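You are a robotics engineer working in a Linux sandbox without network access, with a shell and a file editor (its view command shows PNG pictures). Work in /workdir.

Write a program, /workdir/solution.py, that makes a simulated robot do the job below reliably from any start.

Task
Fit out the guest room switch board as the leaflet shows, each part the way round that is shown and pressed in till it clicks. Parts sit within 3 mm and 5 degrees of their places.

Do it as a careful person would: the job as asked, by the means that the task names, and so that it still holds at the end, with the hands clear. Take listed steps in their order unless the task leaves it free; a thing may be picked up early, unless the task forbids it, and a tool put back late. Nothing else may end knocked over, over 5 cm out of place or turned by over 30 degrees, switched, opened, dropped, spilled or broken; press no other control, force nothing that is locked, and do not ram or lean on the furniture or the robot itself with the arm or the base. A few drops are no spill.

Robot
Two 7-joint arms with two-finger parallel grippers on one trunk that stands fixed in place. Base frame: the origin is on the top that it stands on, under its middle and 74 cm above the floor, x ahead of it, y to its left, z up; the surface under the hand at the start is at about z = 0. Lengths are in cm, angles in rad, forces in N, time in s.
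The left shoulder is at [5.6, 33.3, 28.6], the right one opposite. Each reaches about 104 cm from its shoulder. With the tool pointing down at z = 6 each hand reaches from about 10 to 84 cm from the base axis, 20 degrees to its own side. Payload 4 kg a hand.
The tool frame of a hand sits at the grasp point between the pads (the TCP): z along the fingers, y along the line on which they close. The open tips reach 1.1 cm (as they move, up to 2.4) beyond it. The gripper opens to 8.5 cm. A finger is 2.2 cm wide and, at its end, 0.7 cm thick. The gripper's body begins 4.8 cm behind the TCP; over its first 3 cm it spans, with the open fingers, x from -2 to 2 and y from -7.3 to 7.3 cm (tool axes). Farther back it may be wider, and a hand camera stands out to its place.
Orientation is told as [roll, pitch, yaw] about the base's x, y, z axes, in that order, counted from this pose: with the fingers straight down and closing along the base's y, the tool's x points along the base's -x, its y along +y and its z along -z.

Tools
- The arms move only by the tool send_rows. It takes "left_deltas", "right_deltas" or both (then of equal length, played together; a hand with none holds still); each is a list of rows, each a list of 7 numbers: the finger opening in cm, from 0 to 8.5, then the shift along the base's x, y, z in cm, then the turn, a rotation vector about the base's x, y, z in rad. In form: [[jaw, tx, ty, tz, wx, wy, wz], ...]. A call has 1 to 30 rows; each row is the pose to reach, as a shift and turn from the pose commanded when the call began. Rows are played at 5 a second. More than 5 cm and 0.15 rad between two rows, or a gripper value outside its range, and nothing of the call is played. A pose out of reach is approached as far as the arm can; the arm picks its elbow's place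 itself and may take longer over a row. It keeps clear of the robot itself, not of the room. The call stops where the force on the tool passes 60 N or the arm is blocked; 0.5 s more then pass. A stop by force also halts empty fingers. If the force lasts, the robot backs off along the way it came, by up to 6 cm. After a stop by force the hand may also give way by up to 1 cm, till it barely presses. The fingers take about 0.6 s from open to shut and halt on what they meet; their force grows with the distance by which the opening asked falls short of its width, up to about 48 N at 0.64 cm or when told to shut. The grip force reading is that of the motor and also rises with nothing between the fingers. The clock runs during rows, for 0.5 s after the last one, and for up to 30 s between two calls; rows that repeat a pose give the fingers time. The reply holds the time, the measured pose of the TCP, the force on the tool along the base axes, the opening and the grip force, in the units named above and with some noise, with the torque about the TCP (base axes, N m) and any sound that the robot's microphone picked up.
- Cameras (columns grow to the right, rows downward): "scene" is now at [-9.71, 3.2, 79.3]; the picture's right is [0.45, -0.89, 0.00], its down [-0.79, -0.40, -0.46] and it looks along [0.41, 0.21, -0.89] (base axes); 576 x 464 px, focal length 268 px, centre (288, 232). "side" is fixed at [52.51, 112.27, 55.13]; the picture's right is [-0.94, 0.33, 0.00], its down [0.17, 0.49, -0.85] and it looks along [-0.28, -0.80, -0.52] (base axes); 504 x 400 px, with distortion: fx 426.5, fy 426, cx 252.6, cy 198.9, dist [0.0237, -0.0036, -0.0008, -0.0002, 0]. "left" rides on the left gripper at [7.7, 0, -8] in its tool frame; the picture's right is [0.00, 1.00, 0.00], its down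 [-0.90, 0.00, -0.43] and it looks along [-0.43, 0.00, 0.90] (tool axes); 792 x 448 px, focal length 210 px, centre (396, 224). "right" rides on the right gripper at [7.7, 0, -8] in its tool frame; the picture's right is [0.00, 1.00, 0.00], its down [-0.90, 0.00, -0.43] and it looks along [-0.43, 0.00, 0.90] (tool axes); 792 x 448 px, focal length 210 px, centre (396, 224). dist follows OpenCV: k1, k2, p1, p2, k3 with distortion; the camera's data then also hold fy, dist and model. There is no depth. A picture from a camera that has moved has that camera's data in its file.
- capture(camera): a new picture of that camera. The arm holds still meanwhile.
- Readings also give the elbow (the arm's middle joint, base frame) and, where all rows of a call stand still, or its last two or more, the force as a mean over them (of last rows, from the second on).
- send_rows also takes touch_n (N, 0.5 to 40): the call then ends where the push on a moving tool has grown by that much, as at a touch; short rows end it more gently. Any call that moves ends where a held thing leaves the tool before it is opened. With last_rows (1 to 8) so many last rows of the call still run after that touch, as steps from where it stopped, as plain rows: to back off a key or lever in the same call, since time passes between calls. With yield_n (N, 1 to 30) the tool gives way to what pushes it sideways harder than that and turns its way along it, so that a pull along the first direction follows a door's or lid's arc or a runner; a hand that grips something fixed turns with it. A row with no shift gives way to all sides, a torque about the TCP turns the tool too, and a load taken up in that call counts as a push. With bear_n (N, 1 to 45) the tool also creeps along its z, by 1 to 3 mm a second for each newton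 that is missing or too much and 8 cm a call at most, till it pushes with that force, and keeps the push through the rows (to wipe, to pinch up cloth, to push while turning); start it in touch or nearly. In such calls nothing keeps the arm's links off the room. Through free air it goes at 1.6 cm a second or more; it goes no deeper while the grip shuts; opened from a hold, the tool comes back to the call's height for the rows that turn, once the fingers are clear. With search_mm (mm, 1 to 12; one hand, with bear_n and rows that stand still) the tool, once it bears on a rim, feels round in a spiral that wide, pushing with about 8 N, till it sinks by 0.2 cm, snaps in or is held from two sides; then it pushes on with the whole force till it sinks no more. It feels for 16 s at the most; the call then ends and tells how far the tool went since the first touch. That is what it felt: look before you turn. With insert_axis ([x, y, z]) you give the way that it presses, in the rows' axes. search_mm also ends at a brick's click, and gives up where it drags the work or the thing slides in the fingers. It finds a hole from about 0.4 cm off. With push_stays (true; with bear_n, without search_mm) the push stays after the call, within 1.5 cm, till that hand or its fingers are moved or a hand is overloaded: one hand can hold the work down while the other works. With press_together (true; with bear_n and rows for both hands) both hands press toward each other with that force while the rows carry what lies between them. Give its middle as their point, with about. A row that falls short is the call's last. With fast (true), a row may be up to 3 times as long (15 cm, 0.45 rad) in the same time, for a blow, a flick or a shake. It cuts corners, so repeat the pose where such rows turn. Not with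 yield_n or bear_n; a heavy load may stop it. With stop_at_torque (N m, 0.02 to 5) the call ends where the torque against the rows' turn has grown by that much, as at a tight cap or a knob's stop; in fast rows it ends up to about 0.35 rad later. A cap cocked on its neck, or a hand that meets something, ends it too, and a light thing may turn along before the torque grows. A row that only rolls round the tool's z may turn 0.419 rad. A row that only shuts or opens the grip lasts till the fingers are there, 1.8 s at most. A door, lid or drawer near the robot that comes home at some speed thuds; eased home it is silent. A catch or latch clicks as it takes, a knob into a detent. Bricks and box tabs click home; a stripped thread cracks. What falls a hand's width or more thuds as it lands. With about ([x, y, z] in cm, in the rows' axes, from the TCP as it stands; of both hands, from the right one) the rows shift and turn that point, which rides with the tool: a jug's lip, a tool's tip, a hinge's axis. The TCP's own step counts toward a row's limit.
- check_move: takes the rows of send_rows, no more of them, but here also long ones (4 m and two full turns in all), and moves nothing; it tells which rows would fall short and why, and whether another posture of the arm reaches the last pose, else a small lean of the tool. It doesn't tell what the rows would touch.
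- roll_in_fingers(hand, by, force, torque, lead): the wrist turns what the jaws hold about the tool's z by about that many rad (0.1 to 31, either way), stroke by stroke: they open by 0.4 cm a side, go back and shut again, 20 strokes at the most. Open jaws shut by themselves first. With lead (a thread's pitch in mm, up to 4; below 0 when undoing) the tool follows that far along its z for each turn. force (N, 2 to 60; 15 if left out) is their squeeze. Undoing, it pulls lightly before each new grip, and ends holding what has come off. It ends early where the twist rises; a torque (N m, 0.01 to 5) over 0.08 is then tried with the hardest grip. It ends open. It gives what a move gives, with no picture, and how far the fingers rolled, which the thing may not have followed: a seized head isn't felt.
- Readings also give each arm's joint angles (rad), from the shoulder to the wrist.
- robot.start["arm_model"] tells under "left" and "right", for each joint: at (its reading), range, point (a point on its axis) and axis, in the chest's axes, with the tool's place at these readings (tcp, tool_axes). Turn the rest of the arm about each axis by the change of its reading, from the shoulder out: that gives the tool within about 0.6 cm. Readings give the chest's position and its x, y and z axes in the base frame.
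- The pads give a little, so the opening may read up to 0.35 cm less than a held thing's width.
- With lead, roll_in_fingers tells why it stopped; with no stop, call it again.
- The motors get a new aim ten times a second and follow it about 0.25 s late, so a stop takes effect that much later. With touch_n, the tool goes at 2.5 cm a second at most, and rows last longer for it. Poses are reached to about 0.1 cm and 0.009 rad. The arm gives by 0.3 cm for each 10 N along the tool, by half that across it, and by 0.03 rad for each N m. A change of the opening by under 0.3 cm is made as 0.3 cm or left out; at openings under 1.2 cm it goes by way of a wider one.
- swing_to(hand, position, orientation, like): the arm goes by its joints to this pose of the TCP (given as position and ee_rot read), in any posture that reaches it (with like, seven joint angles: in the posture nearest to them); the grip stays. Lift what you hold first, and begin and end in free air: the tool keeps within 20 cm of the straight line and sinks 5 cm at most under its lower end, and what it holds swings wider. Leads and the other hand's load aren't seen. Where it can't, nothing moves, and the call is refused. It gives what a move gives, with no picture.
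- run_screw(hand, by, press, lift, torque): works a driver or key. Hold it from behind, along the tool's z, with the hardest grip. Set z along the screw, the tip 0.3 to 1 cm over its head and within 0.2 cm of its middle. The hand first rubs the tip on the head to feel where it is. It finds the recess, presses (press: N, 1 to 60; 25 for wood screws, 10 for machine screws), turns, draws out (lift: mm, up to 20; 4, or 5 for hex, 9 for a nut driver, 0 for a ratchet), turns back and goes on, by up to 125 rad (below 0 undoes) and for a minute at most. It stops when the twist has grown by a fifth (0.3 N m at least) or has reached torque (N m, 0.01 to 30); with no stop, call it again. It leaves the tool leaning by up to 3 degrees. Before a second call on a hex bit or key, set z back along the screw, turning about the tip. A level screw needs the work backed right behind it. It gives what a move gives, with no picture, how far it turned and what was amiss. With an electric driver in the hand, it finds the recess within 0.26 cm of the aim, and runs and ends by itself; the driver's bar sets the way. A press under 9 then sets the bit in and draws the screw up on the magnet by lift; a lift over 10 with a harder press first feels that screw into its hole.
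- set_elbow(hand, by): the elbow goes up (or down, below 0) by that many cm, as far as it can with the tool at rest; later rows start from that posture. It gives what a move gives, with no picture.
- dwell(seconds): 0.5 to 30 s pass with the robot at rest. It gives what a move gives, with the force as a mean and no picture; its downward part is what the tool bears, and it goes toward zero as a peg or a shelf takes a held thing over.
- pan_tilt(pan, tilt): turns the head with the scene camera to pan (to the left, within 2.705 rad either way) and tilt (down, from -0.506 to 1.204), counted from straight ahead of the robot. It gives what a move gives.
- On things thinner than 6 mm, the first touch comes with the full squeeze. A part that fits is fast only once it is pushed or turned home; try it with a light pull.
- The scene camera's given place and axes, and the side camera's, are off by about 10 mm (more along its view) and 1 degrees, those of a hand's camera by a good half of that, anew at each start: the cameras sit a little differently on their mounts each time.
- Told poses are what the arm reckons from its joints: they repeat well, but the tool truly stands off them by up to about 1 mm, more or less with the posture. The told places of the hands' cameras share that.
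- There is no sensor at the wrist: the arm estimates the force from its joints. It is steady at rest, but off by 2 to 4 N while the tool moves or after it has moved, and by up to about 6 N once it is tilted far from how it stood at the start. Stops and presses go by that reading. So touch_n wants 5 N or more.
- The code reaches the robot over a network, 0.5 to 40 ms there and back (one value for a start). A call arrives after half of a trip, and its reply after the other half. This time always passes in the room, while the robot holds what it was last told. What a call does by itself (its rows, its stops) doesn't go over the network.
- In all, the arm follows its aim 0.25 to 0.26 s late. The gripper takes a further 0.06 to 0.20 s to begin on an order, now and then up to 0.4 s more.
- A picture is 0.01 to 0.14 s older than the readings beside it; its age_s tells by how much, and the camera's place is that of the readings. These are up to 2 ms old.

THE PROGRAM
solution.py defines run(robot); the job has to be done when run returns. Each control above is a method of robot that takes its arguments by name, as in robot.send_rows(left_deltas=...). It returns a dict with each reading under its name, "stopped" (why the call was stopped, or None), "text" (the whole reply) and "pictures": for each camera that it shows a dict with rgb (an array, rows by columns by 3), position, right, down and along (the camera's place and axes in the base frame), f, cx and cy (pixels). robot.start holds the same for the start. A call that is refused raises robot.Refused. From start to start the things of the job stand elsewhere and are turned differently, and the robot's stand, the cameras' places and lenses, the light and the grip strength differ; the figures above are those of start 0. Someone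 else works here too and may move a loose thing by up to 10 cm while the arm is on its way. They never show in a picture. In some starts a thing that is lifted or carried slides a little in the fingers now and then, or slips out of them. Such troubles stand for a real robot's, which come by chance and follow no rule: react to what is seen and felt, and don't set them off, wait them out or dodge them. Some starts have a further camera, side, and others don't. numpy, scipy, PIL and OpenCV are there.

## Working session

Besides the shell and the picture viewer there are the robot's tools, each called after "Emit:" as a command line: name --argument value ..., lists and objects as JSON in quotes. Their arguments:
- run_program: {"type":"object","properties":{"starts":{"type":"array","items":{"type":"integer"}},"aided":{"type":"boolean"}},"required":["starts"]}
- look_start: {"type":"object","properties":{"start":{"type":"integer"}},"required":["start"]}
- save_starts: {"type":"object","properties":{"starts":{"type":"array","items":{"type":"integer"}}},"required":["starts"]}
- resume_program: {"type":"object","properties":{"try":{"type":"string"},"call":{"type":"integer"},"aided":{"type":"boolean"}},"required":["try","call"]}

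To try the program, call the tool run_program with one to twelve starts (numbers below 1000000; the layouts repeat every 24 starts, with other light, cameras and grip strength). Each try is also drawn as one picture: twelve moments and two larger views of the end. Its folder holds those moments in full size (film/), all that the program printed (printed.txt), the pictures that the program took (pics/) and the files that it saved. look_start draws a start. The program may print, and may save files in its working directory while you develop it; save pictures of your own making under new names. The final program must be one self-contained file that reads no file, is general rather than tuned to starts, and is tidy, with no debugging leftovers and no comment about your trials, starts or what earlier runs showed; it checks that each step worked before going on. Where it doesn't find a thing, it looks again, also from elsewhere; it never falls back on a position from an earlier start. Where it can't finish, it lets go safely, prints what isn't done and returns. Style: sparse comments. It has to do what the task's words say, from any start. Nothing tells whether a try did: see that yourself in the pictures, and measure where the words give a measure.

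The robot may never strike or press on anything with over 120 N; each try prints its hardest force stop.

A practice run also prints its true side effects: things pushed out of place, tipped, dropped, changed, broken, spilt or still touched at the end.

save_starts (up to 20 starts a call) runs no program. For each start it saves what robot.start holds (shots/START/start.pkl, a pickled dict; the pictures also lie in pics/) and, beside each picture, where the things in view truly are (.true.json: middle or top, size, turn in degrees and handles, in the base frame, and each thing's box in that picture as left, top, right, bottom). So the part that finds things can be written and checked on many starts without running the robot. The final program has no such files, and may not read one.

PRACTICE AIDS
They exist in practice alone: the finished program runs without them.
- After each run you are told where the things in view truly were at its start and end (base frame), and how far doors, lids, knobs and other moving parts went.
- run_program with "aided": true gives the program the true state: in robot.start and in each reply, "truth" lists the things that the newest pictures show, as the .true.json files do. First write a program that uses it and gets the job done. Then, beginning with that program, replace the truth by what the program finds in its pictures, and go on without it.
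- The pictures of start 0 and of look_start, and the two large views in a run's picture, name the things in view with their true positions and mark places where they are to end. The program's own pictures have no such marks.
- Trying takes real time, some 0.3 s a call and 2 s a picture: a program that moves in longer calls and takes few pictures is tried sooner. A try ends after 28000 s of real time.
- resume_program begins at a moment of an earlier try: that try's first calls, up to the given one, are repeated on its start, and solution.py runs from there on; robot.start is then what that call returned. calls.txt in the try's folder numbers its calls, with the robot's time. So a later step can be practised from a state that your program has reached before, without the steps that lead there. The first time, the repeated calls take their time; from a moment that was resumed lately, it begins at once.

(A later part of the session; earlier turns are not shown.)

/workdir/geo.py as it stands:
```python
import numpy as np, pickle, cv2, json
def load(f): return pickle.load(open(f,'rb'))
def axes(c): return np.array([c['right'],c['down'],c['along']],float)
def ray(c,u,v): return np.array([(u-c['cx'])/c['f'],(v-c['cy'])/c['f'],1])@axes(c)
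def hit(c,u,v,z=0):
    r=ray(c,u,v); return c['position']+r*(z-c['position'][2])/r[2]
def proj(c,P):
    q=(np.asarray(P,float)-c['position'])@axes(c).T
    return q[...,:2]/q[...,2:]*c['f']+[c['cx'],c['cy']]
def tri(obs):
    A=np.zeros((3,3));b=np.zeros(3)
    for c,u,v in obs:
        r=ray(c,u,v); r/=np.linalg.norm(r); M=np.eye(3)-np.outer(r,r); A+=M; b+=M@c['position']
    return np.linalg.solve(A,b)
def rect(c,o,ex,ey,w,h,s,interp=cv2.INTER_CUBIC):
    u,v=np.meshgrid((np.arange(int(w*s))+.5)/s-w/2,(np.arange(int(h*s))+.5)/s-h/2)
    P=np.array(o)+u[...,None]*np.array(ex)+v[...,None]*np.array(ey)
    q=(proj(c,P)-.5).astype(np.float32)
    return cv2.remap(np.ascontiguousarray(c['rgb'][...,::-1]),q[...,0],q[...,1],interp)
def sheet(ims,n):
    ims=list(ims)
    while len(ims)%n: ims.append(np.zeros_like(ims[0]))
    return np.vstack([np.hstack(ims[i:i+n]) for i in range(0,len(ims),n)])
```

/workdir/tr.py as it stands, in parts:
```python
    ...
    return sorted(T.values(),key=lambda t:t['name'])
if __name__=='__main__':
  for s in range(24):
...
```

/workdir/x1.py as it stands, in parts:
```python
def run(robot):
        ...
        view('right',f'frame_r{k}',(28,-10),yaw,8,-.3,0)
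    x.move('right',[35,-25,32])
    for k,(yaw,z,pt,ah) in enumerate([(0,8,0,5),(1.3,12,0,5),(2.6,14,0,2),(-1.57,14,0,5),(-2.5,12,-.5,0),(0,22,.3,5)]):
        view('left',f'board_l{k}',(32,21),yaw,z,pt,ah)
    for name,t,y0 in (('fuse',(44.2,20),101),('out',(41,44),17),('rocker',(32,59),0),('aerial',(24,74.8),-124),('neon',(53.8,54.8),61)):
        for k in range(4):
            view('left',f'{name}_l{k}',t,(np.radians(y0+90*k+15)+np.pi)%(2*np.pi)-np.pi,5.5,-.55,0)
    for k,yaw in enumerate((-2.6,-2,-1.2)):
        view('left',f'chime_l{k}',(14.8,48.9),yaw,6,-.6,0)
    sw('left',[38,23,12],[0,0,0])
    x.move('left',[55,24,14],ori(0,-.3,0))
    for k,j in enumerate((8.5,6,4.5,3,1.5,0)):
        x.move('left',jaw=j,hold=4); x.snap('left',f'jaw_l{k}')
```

View /workdir/v/a.png

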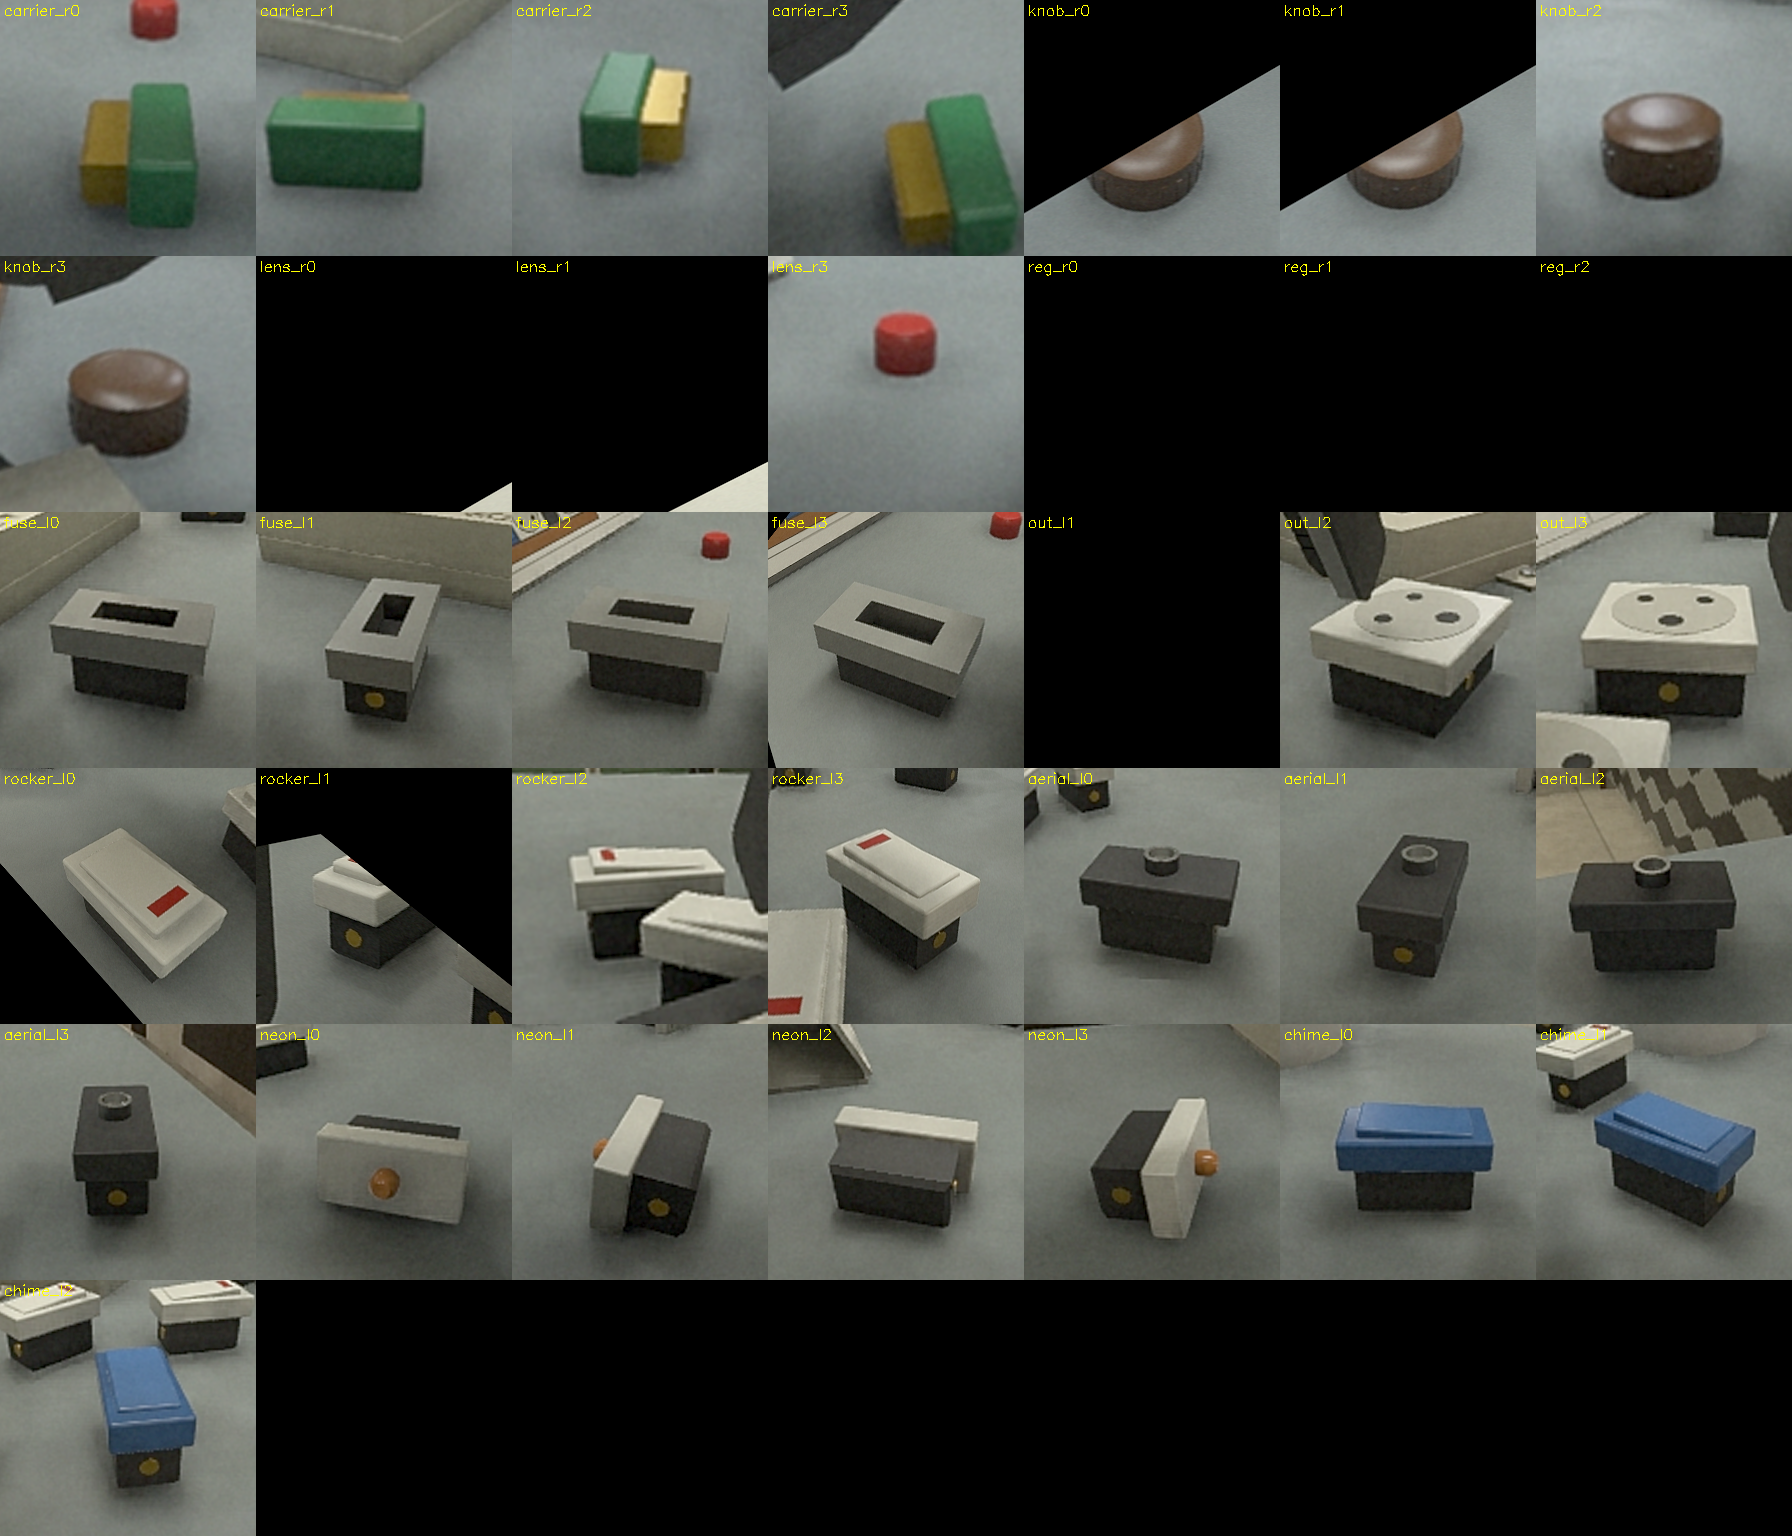

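```bash
cd /workdir
cat > cal0.py <<'E'
from geo import *
from scipy.optimize import least_squares
from scipy.spatial.transform import Rotation as Rot
import glob,os
np.set_printoptions(precision=3,suppress=True,linewidth=150)
def se3(v):
    T=np.eye(4);T[:3,:3]=Rot.from_rotvec(v[3:]).as_matrix();T[:3,3]=v[:3];return T
def log(T): return np.r_[T[:3,3],Rot.from_matrix(T[:3,:3]).as_rotvec()]
def told(c):
    T=np.eye(4);T[:3,:3]=Rot.from_matrix(axes(c).T).as_matrix();T[:3,3]=c['position'];return T
inv=np.linalg.inv
def pr(T,P,f=210.4):
    q=P@T[:3,:3].T+T[:3,3]; return q[:,:2]/q[:,2:]*f+[395.5,223.5]
def model(d):
    pitch,row,w1,w2,l,W,L=d
    rs=[((i-4)*pitch,row,w1,l,1) for i in range(9)]+[(x*pitch,-row,w,l,1) for x,w in((-4,w1),(-2.5,w2),(-1,w1),(.5,w2),(2,w1),(3.5,w2))]+[(0,0,W,L,-1)]
    P=[];N=[]
    for x,y,w,h,s in rs:
        for t in np.linspace(-.4,.4,5 if s>0 else 25):
            for sg in(-1,1):
                P+=[(x+sg*w/2,y+t*h,0),(x+t*w,y+sg*h/2,0)];N+=[(sg*s,0,0),(0,sg*s,0)]
    return np.array(P),np.array(N,float)
def measure(c,T,d,r):
    P,N=model(d); u=pr(T,P); t=pr(T,P+.01*np.cross(N,[0,0,1]))-u; n=np.c_[-t[:,1],t[:,0]]; n/=np.linalg.norm(n,axis=1)[:,None]
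    n*=np.sign(((pr(T,P+.01*N)-u)*n).sum(1))[:,None]
    g=cv2.GaussianBlur(c['rgb'].astype(np.float32).mean(2),(0,0),.7)
    s=np.arange(-r,r+.01,.5); q=(u[:,None]+s[None,:,None]*n[:,None]).astype(np.float32)
    I=cv2.remap(g,q[...,0],q[...,1],cv2.INTER_LINEAR); G=I[:,2:]-I[:,:-2]; k=G[:,1:-1].argmax(1)+1; i=np.arange(len(k))
    a,b,e=G[i,k-1],G[i,k],G[i,k+1]; o=s[k+1]+.25*(a-e)/np.minimum(a-2*b+e,-1e-6)
    ok=(b>10)&(b>=a)&(b>=e)&(u>r+1).all(1)&(u<[790-r,250]).all(1)
    return ok,u+o[:,None]*n,n
names=[f'runs/006_start0/board_{h}{k}.pkl' for h in 'rl' for k in range(6)]+[f'runs/006_start0/step{k}.pkl' for k in range(9)]+[f'runs/003_start0/l{k}.pkl' for k in range(6,11)]
C=[load(n) for n in names]; H=['right' if '_r' in n or 'step' in n else 'left' for n in names]
d=np.array([2.44,3.65,1.95,4.4,3.7,26.2,14.9])
B=se3([30.2,21.6,3.2,0,0,-np.pi/2])
Ts=[]
for c,h in zip(C,H):
    best=None
    for dx in np.arange(-.8,.81,.2):
      for dy in np.arange(-.8,.81,.2):
        T=inv(told(c))@se3([dx,dy,0,0,0,0])@B; ok,_,_=measure(c,T,d,3)
        if best is None or ok.sum()>best[0]: best=(ok.sum(),T)
    T=best[1]
    for r in (4,4,3,3,2):
        ok,m,n=measure(c,T,d,r); P=model(d)[0]
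        T=T@se3(least_squares(lambda v:((pr(T@se3(v),P)-m)*n).sum(1)[ok],np.zeros(6),loss='soft_l1',f_scale=.5).x)
    Ts.append(T)
for it in range(3):
    M=[measure(c,T,d,2.5) for c,T in zip(C,Ts)]
    def res(x,sp=False):
        P=model(np.r_[d[0],x[:6]])[0]
        r=[((pr(T@se3(x[7+6*i:13+6*i]),P,210.4+x[6])-m)*n).sum(1)[ok] for i,(T,(ok,m,n)) in enumerate(zip(Ts,M))]
        return r if sp else np.r_[np.concatenate(r),x[6]*(0 if it==1 else 1000)]
    x=least_squares(res,np.r_[d[1:],0,np.zeros(6*len(C))],loss='cauchy',f_scale=.3,max_nfev=15,x_scale='jac').x
    rr=res(x,True); d[1:]=x[:6]; Ts=[T@se3(x[7+6*i:13+6*i]) for i,T in enumerate(Ts)]; print(d,x[6])
print([(len(r),round(float(np.median(abs(r))),2)) for r in rr])
out={}
for h in('left','right'):
    I=[i for i in range(len(C)) if H[i]==h]
    def res(x):
        o=[]
        for i in I:
            T=Ts[i].copy();T[:3,3]*=1+x[12]
            E=told(C[i])@se3(x[:6])@T; B2=B@se3(x[6:12]); o.append(np.r_[E[:3,3]-B2[:3,3],10*log(E@inv(B2))[3:]])
        return np.concatenate(o)
    x=least_squares(res,np.zeros(13),loss='soft_l1',f_scale=.03).x; print(h,x[:6],log(B@se3(x[6:12])),x[12]); out[h]=se3(x[:6])
    for i,r in zip(I,res(x).reshape(-1,6)): print(os.path.basename(names[i]),r,C[i]['position'],C[i]['state'][h+'_position'])
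pickle.dump(out,open('mount0.pkl','wb'))
E
time python3 cal0.py
```

```text
[ 2.44   3.587  1.932  4.377  3.633 26.108 14.965] -1.242571185907239e-06
[ 2.44   3.586  1.931  4.377  3.628 26.109 14.96 ] -0.2538533875952547
[ 2.44   3.586  1.932  4.377  3.629 26.109 14.961] -1.050119974839064e-06
[(302, 0.11), (261, 0.12), (337, 0.11), (286, 0.13), (353, 0.14), (398, 0.15), (332, 0.12), (112, 0.09), (312, 0.07), (288, 0.12), (362, 0.1), (398, 0.12), (301, 0.1), (301, 0.1), (332, 0.11), (336, 0.1), (336, 0.11), (347, 0.11), (347, 0.1), (347, 0.1), (347, 0.1), (399, 0.14), (340, 0.12), (348, 0.14), (267, 0.13), (190, 0.18)]
left [ 0.213  0.473 -0.274  0.009  0.006  0.009] [30.034 21.901  3.786  0.001 -0.    -1.571] 0.004420645109122919
board_l0.pkl [ 0.005  0.009 -0.003 -0.003 -0.    -0.004] [29.32 20.96 16.  ] [37.02, 20.97, 8.0]
board_l1.pkl [ 0.003 -0.003  0.023 -0.026 -0.001 -0.008] [27.96 30.9  15.09] [28.43, 24.97, 5.74]
board_l2.pkl [ 0.018 -0.002 -0.009 -0.001 -0.022  0.001] [36.84 18.03 22.03] [30.27, 22.07, 14.03]
board_l3.pkl [ 0.006 -0.007  0.002  0.017  0.018 -0.004] [31.98 23.7  22.  ] [32.0, 16.03, 14.03]
board_l4.pkl [-0.033 -0.002 -0.017  0.014 -0.017  0.002] [40.49 27.29 15.3 ] [32.04, 20.99, 11.98]
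board_l5.pkl [ 0.039 -0.005 -0.007  0.009  0.012  0.012] [31.95 20.93 31.9 ] [36.96, 21.02, 21.96]
l6.pkl [ 0.008  0.016 -0.015 -0.009  0.009  0.001] [28.32 27.85 28.03] [36.04, 27.96, 20.04]
l7.pkl [ 0.002  0.029  0.049  0.001 -0.011  0.004] [28.23 28.03 15.99] [35.94, 28.08, 7.92]
l8.pkl [-0.031 -0.013  0.006 -0.001  0.005 -0.   ] [28.26 19.94 15.07] [35.98, 19.98, 7.06]
l9.pkl [-0.011  0.005 -0.017  0.007 -0.002  0.002] [28.38 35.8  14.99] [36.08, 35.9, 6.97]
l10.pkl [-0.01  -0.02   0.011 -0.011  0.006 -0.006] [34.23 11.85 13.98] [41.92, 11.97, 5.97]
right [ 0.024  0.163 -0.23  -0.001  0.005 -0.   ] [30.141 21.97   3.748  0.001 -0.001 -1.572] 0.0023401767117791714
board_r0.pkl [ 0.019 -0.006  0.008  0.003 -0.008  0.003] [27.38 20.98 15.91] [34.97, 21.0, 7.98]
board_r1.pkl [ 0.002 -0.003 -0.001  0.005 -0.002 -0.001] [30.06 18.31 19.99] [29.95, 26.02, 12.02]
board_r2.pkl [ 0.001 -0.001 -0.022  0.013 -0.001  0.   ] [32.81 20.89 15.94] [24.96, 21.24, 8.05]
board_r3.pkl [ 0.005  0.018  0.001  0.004 -0.003  0.001] [30.09 23.7  21.9 ] [30.02, 16.01, 13.99]
board_r4.pkl [-0.028  0.025  0.014  0.004  0.01   0.003] [22.79 13.39 15.3 ] [30.06, 20.97, 11.99]
board_r5.pkl [ 0.004  0.007 -0.002 -0.008  0.011 -0.004] [30.16 20.98 31.81] [35.02, 21.01, 21.94]
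step0.pkl [-0.015  0.015 -0.016 -0.005  0.001 -0.001] [27.32 21.04 15.89] [34.94, 21.04, 7.99]
step1.pkl [-0.011  0.016 -0.011 -0.004 -0.002 -0.   ] [27.33 21.03 15.92] [34.94, 21.03, 8.01]
step2.pkl [ 0.005  0.001 -0.012 -0.005  0.005  0.001] [27.48 20.97 15.91] [35.09, 20.96, 8.02]
step3.pkl [ 0.006 -0.001 -0.009 -0.004  0.004  0.001] [27.48 20.97 15.92] [35.09, 20.97, 8.03]
step4.pkl [ 0.007 -0.001 -0.01  -0.004  0.004  0.001] [27.48 20.97 15.92] [35.09, 20.97, 8.03]
step5.pkl [-0.    -0.016  0.017 -0.    -0.004 -0.001] [27.57 21.   15.94] [35.19, 21.02, 8.0]
step6.pkl [-0.007 -0.018  0.014  0.    -0.004 -0.001] [27.56 21.   15.94] [35.18, 21.02, 8.0]
step7.pkl [ 0.003 -0.017  0.013  0.001 -0.004 -0.001] [27.57 21.   15.94] [35.18, 21.02, 8.01]
step8.pkl [ 0.003 -0.017  0.014  0.001 -0.006 -0.   ] [27.57 21.   15.94] [35.18, 21.02, 8.0]
real	0m24.335s
user	0m29.136s
sys	0m0.249s
```

```bash
cd /workdir
python3 -c "
from geo import *
ims=[]
for s in range(24):
    d=load(f'shots/{s}/start.pkl'); best=None
    for cam in ('right','left','scene'):
        c=d['pictures'][cam]; up=np.array([.479,0,.878])
        im=rect(c,np.array([51.5,18,0])+up*5,[0,-1,0],-up,50,20,8).astype(np.float32)
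        t=rect(load('runs/004_start0/l10.pkl'),np.array([52.5,14.3,0])+up*4.8,[0,-1,0],-up,15,8,8).astype(np.float32)
        r=cv2.matchTemplate(im,t,cv2.TM_CCOEFF_NORMED); _,m,_,(u,v)=cv2.minMaxLoc(r)
        if best is None or m>best[0]: best=(m,rect(c,np.array([51.5,18+25-u/8-7.5,0])+up*(15-v/8-4),[0,-1,0],-up,15,9,20))
    im=best[1]; im=np.clip(im*(220/np.percentile(im,90)),0,255).astype(np.uint8); cv2.putText(im,str(s),(2,14),0,.5,(0,0,255)); ims.append(im)
cv2.imwrite('v/a.png',sheet(ims,5))
"
```

```text
(no output)
```

View /workdir/v/a.png

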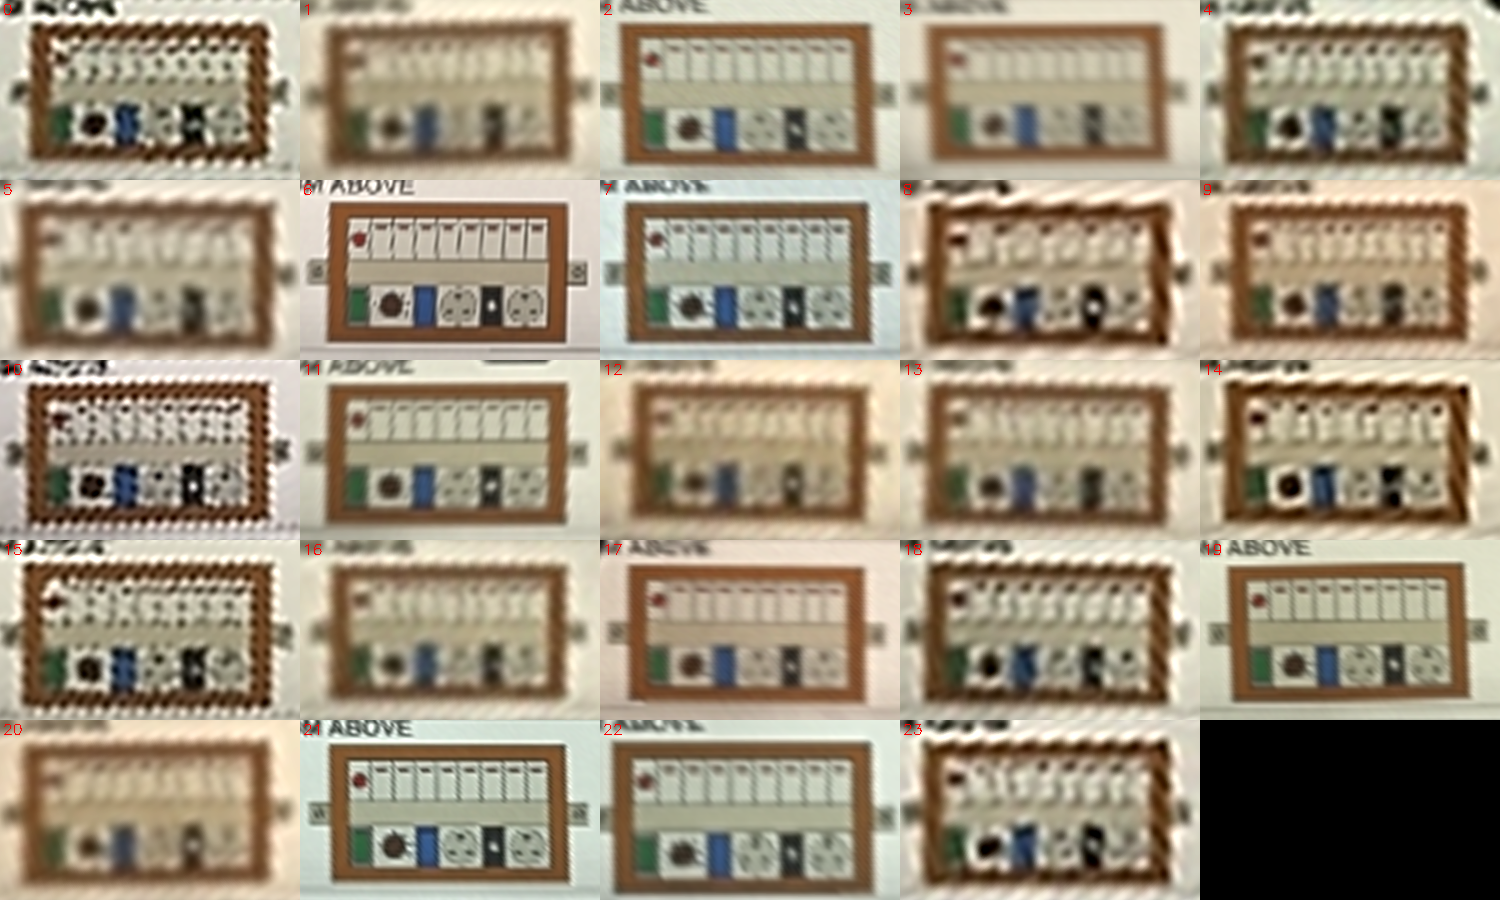

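```bash
cd /workdir; python3 -c "
from geo import *
from xlib import ori
M=load('mount0.pkl')['left']
CAM=np.eye(4); CAM[:3,:3]=np.array([[0,1,0],[-.9026,0,-.4304],[-.4304,0,.9026]]).T; CAM[:3,3]=[7.7,0,-8]
T=np.linalg.inv(CAM@M)
def pr(P):
    q=np.array(P,float)@T[:3,:3].T+T[:3,3]; return q[:,:2]/q[:,2:]*210.4+[396,224]
ims=[]
for k in (0,2,3,5):
    c=load(f'runs/006_start0/jaw_l{k}.pkl'); w=c['state']['left_opening']; print(w,c['state']['left_finger_force'])
    im=(255*(c['rgb'][...,::-1]/255.)**.5).astype(np.uint8); im=cv2.resize(im,None,fx=2,fy=2,interpolation=cv2.INTER_CUBIC)
    tip=2.4-(5.715-np.sqrt(5.715**2-(w/2-.6)**2))
    for x in(-1.1,1.1):
      for y in (w/2,w/2+.7):
        for z in (tip,tip-3.75):
          for u in pr([[x,y,z],[x,-y,z]]): cv2.circle(im,tuple(np.int32(u*2)),2,(0,0,255),-1)
    ims.append(im[440:,600:1500])
a=sheet(ims,2)
b=[]
for s in (0,2,6,14,19,22):
    d=load(f'shots/{s}/start.pkl'); c=d['pictures']['side']; t=np.array(d['left_position'])+[-2,0,8]; v=t-c['position']; v/=np.linalg.norm(v); r=np.cross(v,[0,0,1]); r/=np.linalg.norm(r); print(v.round(2))
    b.append((255*(rect(c,t,r,np.cross(v,r),30,30,10)/255.)**.5).astype(np.uint8))
cv2.imwrite('v/a.png',np.vstack([a,np.hstack(b)]))
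"
```

```text
8.52 0.1
4.52 0.1
3.04 0.1
0.0 34.5
[-0.62 -0.76 -0.22]
[ 0.73 -0.68 -0.08]
[ 0.59 -0.79 -0.17]
[ 0.64 -0.76 -0.15]
[ 0.26 -0.91 -0.32]
[ 0.62  0.78 -0.08]
```

View /workdir/v/a.png

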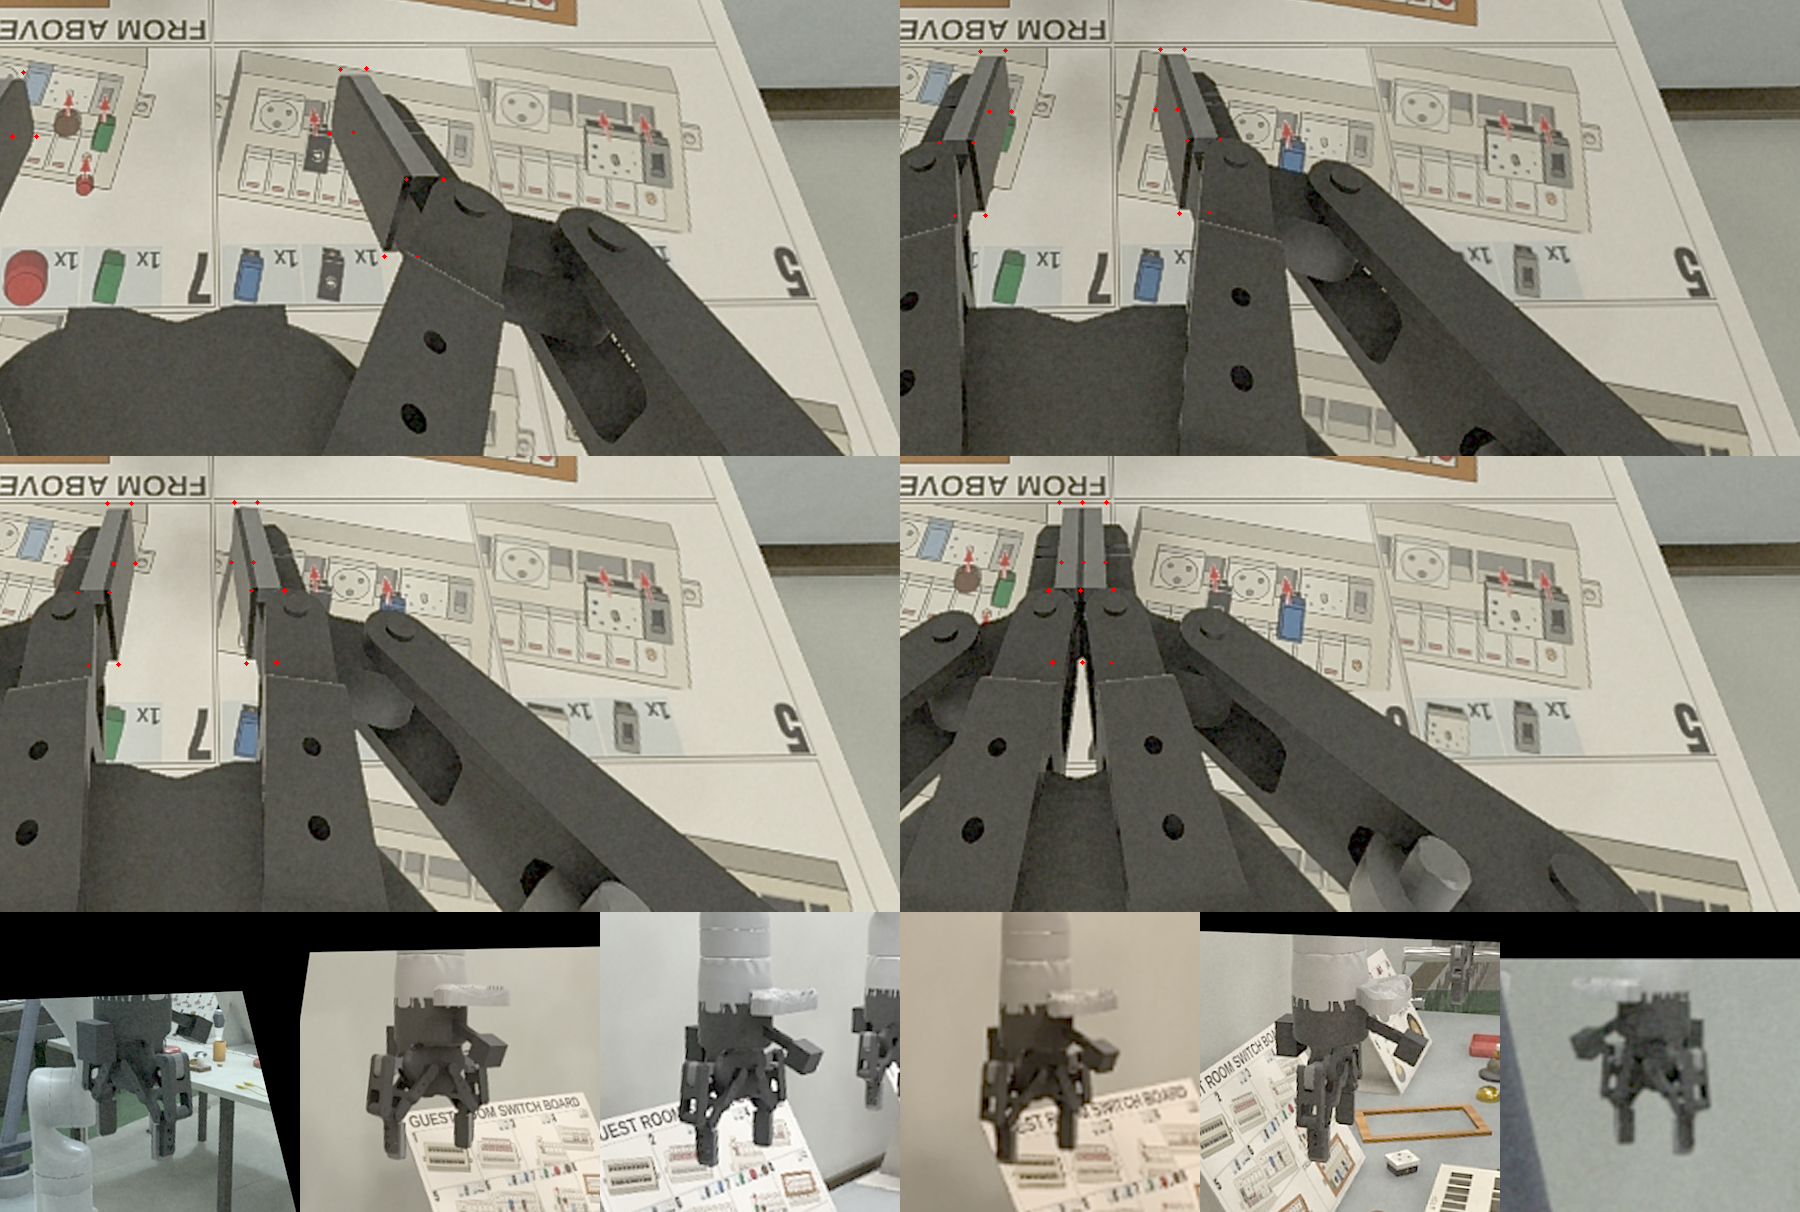

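```bash
mkdir -p /workdir/src; cd /workdir; cat > src/a_geom.py <<'E'
"""Fit out the guest room switch board as its leaflet shows. Lengths in cm, angles in rad."""
import itertools
from functools import lru_cache

import cv2
import numpy as np
from numpy.linalg import inv, norm
from scipy.optimize import least_squares
from scipy.spatial import ConvexHull
from scipy.spatial.transform import Rotation

X, Y, Z = np.eye(3)


# ---------------------------------------------------------------- poses

def turn(vector):
    return cv2.Rodrigues(np.asarray(vector, float))[0]


def turn_vector(R):
    return Rotation.from_matrix(R[:3, :3]).as_rotvec()


def pose(place=(0, 0, 0), R=np.eye(3)):
    T = np.eye(4)
    T[:3, :3], T[:3, 3] = R[:3, :3], place
    return T


def shifted(T, by):
    return pose(T[:3, 3] + by, T)


def nudged(T, step):
    """T shifted by step[:3] and turned about its own origin by step[3:]."""
    return pose(T[:3, 3] + step[:3], turn(step[3:]) @ T[:3, :3])


def difference(A, B):
    return np.r_[A[:3, 3] - B[:3, 3], turn_vector(A[:3, :3] @ B[:3, :3].T)]


def apply(T, points):
    return np.asarray(points) @ T[:3, :3].T + T[:3, 3]


def unit(v):
    return v / np.maximum(norm(v, axis=-1, keepdims=True), 1e-9)


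def wrap(angle):
    return (angle + np.pi) % (2 * np.pi) - np.pi


def heading(v):
    return np.arctan2(v[1], v[0])


def bearing(angle):
    return np.array([np.cos(angle), np.sin(angle), 0.0])


def grid(*axes):
    return np.array(list(itertools.product(*axes)), float)


# ---------------------------------------------------------------- shapes

def prism(outline, z0, z1, material, slope=0.0):
    outline = np.asarray(outline, float)
    foot = np.c_[outline, np.full(len(outline), z0)]
    return foot, np.c_[outline, z1 + slope * outline[:, 1]], material


def box(width, length, z0, z1, material, x=0.0, y=0.0, slope=0.0):
    outline = np.array([[-1, -1], [1, -1], [1, 1], [-1, 1]]) * [width / 2, length / 2]
    return prism(outline + [x, y], z0, z1, material, slope)


def disc(radius, z0, z1, material, x=0.0, y=0.0):
    a = np.linspace(0, 2 * np.pi, 24 if radius > 0.6 else 12, endpoint=False)
    outline = np.c_[np.cos(a), np.sin(a)] * radius / np.sqrt(np.cos(a[1] / 2))
    return prism(outline + [x, y], z0, z1, material)


class Shape:
    """A union of convex prisms; holes and printed marks are very thin ones."""

    def __init__(self, *solids, spacing=0.22):
        self.hulls = [np.vstack(s[:2]) for s in solids]
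        self.corners = np.vstack(self.hulls)
        self.low, self.high = self.corners.min(0), self.corners.max(0)
        self.middle = (self.low + self.high) / 2
        normals, offsets, self.first, self.material, edges = [], [], [], [], []
        for foot, top, material in solids:
            n = len(foot)
            sides = unit(np.cross(np.roll(foot, -1, 0) - foot, Z))
            up = unit(np.cross(top[1] - top[0], top[2] - top[1]))
            self.first.append(len(normals))
            normals += [*sides, -Z, up]
            offsets += [*(sides * foot).sum(1), -foot[0, 2], up @ top[0]]
            self.material += [material] * (n + 2)
            for i in range(n):
                j = (i + 1) % n
                edges.append((top[i], top[j], up, sides[i], 0))
                if top[i, 2] - foot[i, 2] > 0.5 or foot[i, 2] < 0:
                    edges.append((foot[i], foot[j], -Z, sides[i], 0))
                if top[i, 2] - foot[i, 2] > 0.5:
                    edges.append((foot[i], top[i], sides[i - 1], sides[i], n > 4))
        self.normals, self.offsets = np.array(normals), np.array(offsets)
        self.owner = np.searchsorted(self.first, np.arange(len(normals)), 'right') - 1
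        samples = []
        for a, b, left, right, smooth in edges:
            n = max(1, int(norm(b - a) / spacing))
            samples += [np.r_[a + (b - a) * t, unit(b - a), left, right, smooth]
                        for t in np.arange(1, n + 1) / (n + 1)]
        self.samples = np.array(samples)

    def cast(self, eye, rays):
        """Where along each ray the shape is first hit, and which face (-1: none)."""
        rate = (rays @ self.normals.T).astype(np.float32)
        rate[np.abs(rate) < 1e-9] = 1e-9
        t = (self.offsets - self.normals @ eye).astype(np.float32) / rate
        entering = np.where(rate < 0, t, -np.inf)
        enter = np.maximum.reduceat(entering, self.first, axis=1)
        leave = np.minimum.reduceat(np.where(rate > 0, t, np.inf), self.first, axis=1)
        enter[(enter > leave) | (enter < 0)] = np.inf
        depth = enter.min(1)
        face = np.where(self.owner == enter.argmin(1)[:, None], entering, -np.inf).argmax(1)
        return depth, np.where(np.isfinite(depth), face, -1)

    def edges_seen(self, eye):
        """Points on the edges and outlines in sight of the eye, with their directions."""
        s = self.samples
        sight = unit(eye - s[:, :3])
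        a, b = (s[:, 6:9] * sight).sum(1), (s[:, 9:12] * sight).sum(1)
        s = s[np.where(s[:, 12] > 0, a * b < 0, np.maximum(a, b) > 0)]
        s = s[self.cast(eye, s[:, :3] - eye)[0] > 0.997]
        return s[:, :3], s[:, 3:6]
E
cat > dims.py <<'E'
exec(open('src/a_geom.py').read())
import geo,glob,sys
np.set_printoptions(precision=3,suppress=True,linewidth=150)
M=geo.load('mount0.pkl')
def V(n):
    c=geo.load(n); T=pose(c['position'],Rotation.from_matrix(geo.axes(c).T).as_matrix())@M['right' if '_r' in n else 'left']
    return T,cv2.GaussianBlur(c['rgb'].astype(np.float32),(0,0),.6),c
def pr(T,P):
    q=apply(T,P); return q[:,:2]/q[:,2:]*210.4+[395.5,223.5]
def mod(w,d,*ex): return Shape(box(d[0],d[1],0,d[2],'k'),box(d[3],d[4],d[2],d[5],'w'),*ex,spacing=.2)
def fit(name,files,f,d,T,free=(0,1,2,5),rs=(6,5,4,3,2.5,2.5,2),w=8):
    Vs=[V(f'runs/006_start0/{n}.pkl' if '_' in n else f'runs/003_start0/{n}.pkl') for n in files]; d=np.array(d,float)
    for it,r in enumerate(rs):
        S=f(d); D=[]
        for k in range(len(d)):
            for e in (1e-5,-1e-5):
                S2=f(d+e*np.eye(len(d))[k])
                if len(S2.samples)==len(S.samples): D.append((S2.samples-S.samples)[:,:3]/e); break
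            else: D.append(S.samples[:,:3]*0)
        D=np.array(D); obs=[]
        for C,im,c in Vs:
            A=inv(C)@T; P,t=S.edges_seen(inv(A)[:3,3]); idx=np.array([np.abs(S.samples[:,:3]-p).sum(1).argmin() for p in P])
            u=pr(A,P); t=unit(pr(A,P+.01*t)-u); n=np.c_[-t[:,1],t[:,0]]
            s=np.arange(-r,r+.01,.5); q=(u[:,None]+s[None,:,None]*n[:,None]).astype(np.float32)
            I=cv2.remap(im,q[...,0],q[...,1],1); G=norm(I[:,2:]-I[:,:-2],axis=2); k=G[:,1:-1].argmax(1)+1; i=np.arange(len(k))
            a,b,e=G[i,k-1],G[i,k],G[i,k+1]; o=s[k+1]+.25*(a-e)/np.minimum(a-2*b+e,-1e-6); ok=(b>6)&(b>=a)&(b>=e)&(u[:,1]>6)&(u[:,1]<250)
            obs.append((inv(C),P[ok],D[:,idx[ok]],(u+o[:,None]*n)[ok],n[ok]))
        def res(x):
            st=np.zeros(6); st[list(free)]=x[:len(free)]
            return np.concatenate([((pr(Ci@nudged(T,st),P+np.tensordot(x[len(free):],D,1))-m)*n).sum(1) for Ci,P,D,m,n in obs]+[np.tile(x[len(free):]*(30 if it<3 else .05),30)])
        x=least_squares(res,np.zeros(len(free)+len(d)),loss='soft_l1' if it<4 else 'cauchy',f_scale=.5).x; rr=res(x)
        st=np.zeros(6); st[list(free)]=x[:len(free)]; T=nudged(T,st); d=d+x[len(free):]
    print(name,d,'pos',T[:3,3],np.degrees(Rotation.from_matrix(T[:3,:3]).as_euler('ZXY')).round(1),np.median(abs(rr[:-30*len(d)])).round(2))
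    S=f(d)
    for C,im,c in Vs[:3]:
        A=inv(C)@T; u=pr(A,S.edges_seen(inv(A)[:3,3])[0]); m=(u.max(0)+u.min(0))/2; k=220/np.ptp(u,axis=0).max()
        o=cv2.warpAffine((255*(c['rgb'][...,::-1]/255.)**.7).astype(np.uint8),np.array([[k,0,128-k*m[0]],[0,k,128-k*m[1]]]),(256,256),flags=cv2.INTER_CUBIC)
        for p in (u-m)*k+128: o[int(p[1]+.5),int(p[0]+.5)]=(255,255,0)
        ims.append(o)
ims=[]
P=lambda x,y,a,z=0,t=0: pose([x,y,z],turn(Z*np.radians(a))@turn(Y*np.radians(t)))
if __name__=='__main__':
  b=[1.9,3.6,1.6,2.4,4.5,2.6]
  fit('fuse',[f'fuse_l{k}' for k in range(3)],lambda d:mod(1,d,box(d[6],d[7],d[5],d[5]+.005,'k')),b[:5]+[2.8,1.1,2.3],P(44.2,20,101))
  fit('aerial',[f'aerial_l{k}' for k in range(4)],lambda d:mod(1,d,disc(d[6],d[5],d[7],'k')),b+[.45,3.],P(24,74.8,-124))
  fit('chime',[f'chime_l{k}' for k in range(3)],lambda d:mod(1,d,box(d[6],d[7],d[5],d[8],'k',slope=d[9])),b+[1.8,3.4,2.75,.05],P(14.8,48.9,-150))
  fit('rocker',['rocker_l0','rocker_l3','aerial_l1','chime_l1'],lambda d:mod(1,d,box(d[6],d[7],d[5],d[8],'k',slope=d[9]),box(d[10],d[11],d[5],d[8]+.005,'r',y=d[12],slope=d[9])),b+[1.8,3.4,2.75,.05,1.1,.5,1.15],P(24,60.7,-168))
  fit('outlet',['l4','l5','l8','l9','l3'],lambda d:mod(1,d,disc(d[6],d[5],d[5]+.005,'k',y=d[7]),disc(d[8],d[5],d[5]+.005,'k',x=d[9],y=d[10]),disc(d[8],d[5],d[5]+.005,'k',x=-d[9],y=d[10])),[4.3,3.6,1.7,4.85,4.5,2.75,.35,1.1,.26,.95,-.6],P(41,39.7,18))
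  T=P(53.8,54.8,61,1.2,82); 
  for sg in (1,):
    T=P(53.8,54.8,61,1.2,-82)@pose([0,0,-1.7])
    fit('neon',[f'neon_l{k}' for k in (0,1,3,2)],lambda d:mod(1,d,disc(d[6],d[5],d[7],'k')),b+[.35,3.4],T,free=range(6))
  fit('knob',['knob_r2','knob_r3','frame_r1','board_r3'],lambda d:Shape(disc(d[0],0,d[1],'k')),[1.3,1.4],P(19.2,3.5,0),free=(0,1,2))
  def blob(n,ch,z):
    C,im,c=V(f'runs/006_start0/{n}.pkl'); g=im[...,ch]-im[...,1-ch]-2*np.abs(im[...,1-ch]-im[...,2])*(ch==0); g[250:]=0; v,u=np.nonzero(g>g.max()*.7); r=C[:3,:3]@[(np.median(u)-395.5)/210.4,(np.median(v)-223.5)/210.4,1]; return C[:3,3]+r*(z-C[2,3])/r[2]
  p=blob('lens_r3',0,.6); print(p)
  fit('lens',['lens_r3','carrier_r0','carrier_r1'],lambda d:Shape(disc(d[0],0,d[1],'k')),[.75,1.1],P(p[0],p[1],0),free=(0,1,2))
  p=blob('carrier_r0',1,1); print(p)
  for a in (-65,):
    fit('carrier',[f'carrier_r{k}' for k in range(3)],lambda d:mod(1,d),[1.05,2.2,.9,1.6,3.2,2.],P(p[0],p[1],a,.8,90)@pose([0,0,-1.45]),free=range(6),rs=(9,7,5,4,3,2.5,2))
  cv2.imwrite('v/a.png',geo.sheet(ims,7))
E
python3 dims.py
```

```text
fuse [1.883 3.588 1.642 2.366 4.524 2.653 1.032 2.443] pos [44.193 19.899  0.152] [100.3   0.    0. ] 0.17
aerial [1.904 3.535 1.661 2.294 4.434 2.592 0.477 3.094] pos [23.964 74.767  0.18 ] [-124.5    0.     0. ] 0.23
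chime [1.898 3.591 1.666 2.295 4.446 2.59  1.727 3.37  2.829 0.06 ] pos [14.771 48.784  0.134] [-150.6    0.     0. ] 0.22
rocker [1.896 3.556 1.658 2.36  4.469 2.518 1.792 3.343 2.728 0.107 1.056 0.422 1.118] pos [24.067 60.645  0.268] [-167.8    0.     0. ] 0.26
outlet [ 4.302  3.539  1.717  4.807  4.479  2.624  0.371  1.128  0.272  0.961 -0.52 ] pos [41.036 39.685  0.122] [18.1  0.   0. ] 0.22
neon [1.892 3.581 1.612 2.277 4.405 2.578 0.398 3.149] pos [54.591 56.006  0.997] [ 60.8  -0.1 -82. ] 0.25
knob [1.42  1.267] pos [18.489  2.898 -0.653] [-0.  0.  0.] 0.22
[46.302  7.236  0.6  ]
lens [0.721 1.12 ] pos [45.904  7.981 -0.093] [-0.  0.  0.] 0.34
[40.035  5.196  1.   ]
carrier [0.818 1.453 0.856 1.493 3.419 2.141] pos [39.667  6.838  0.848] [-63.7   1.3  92.2] 0.33
```

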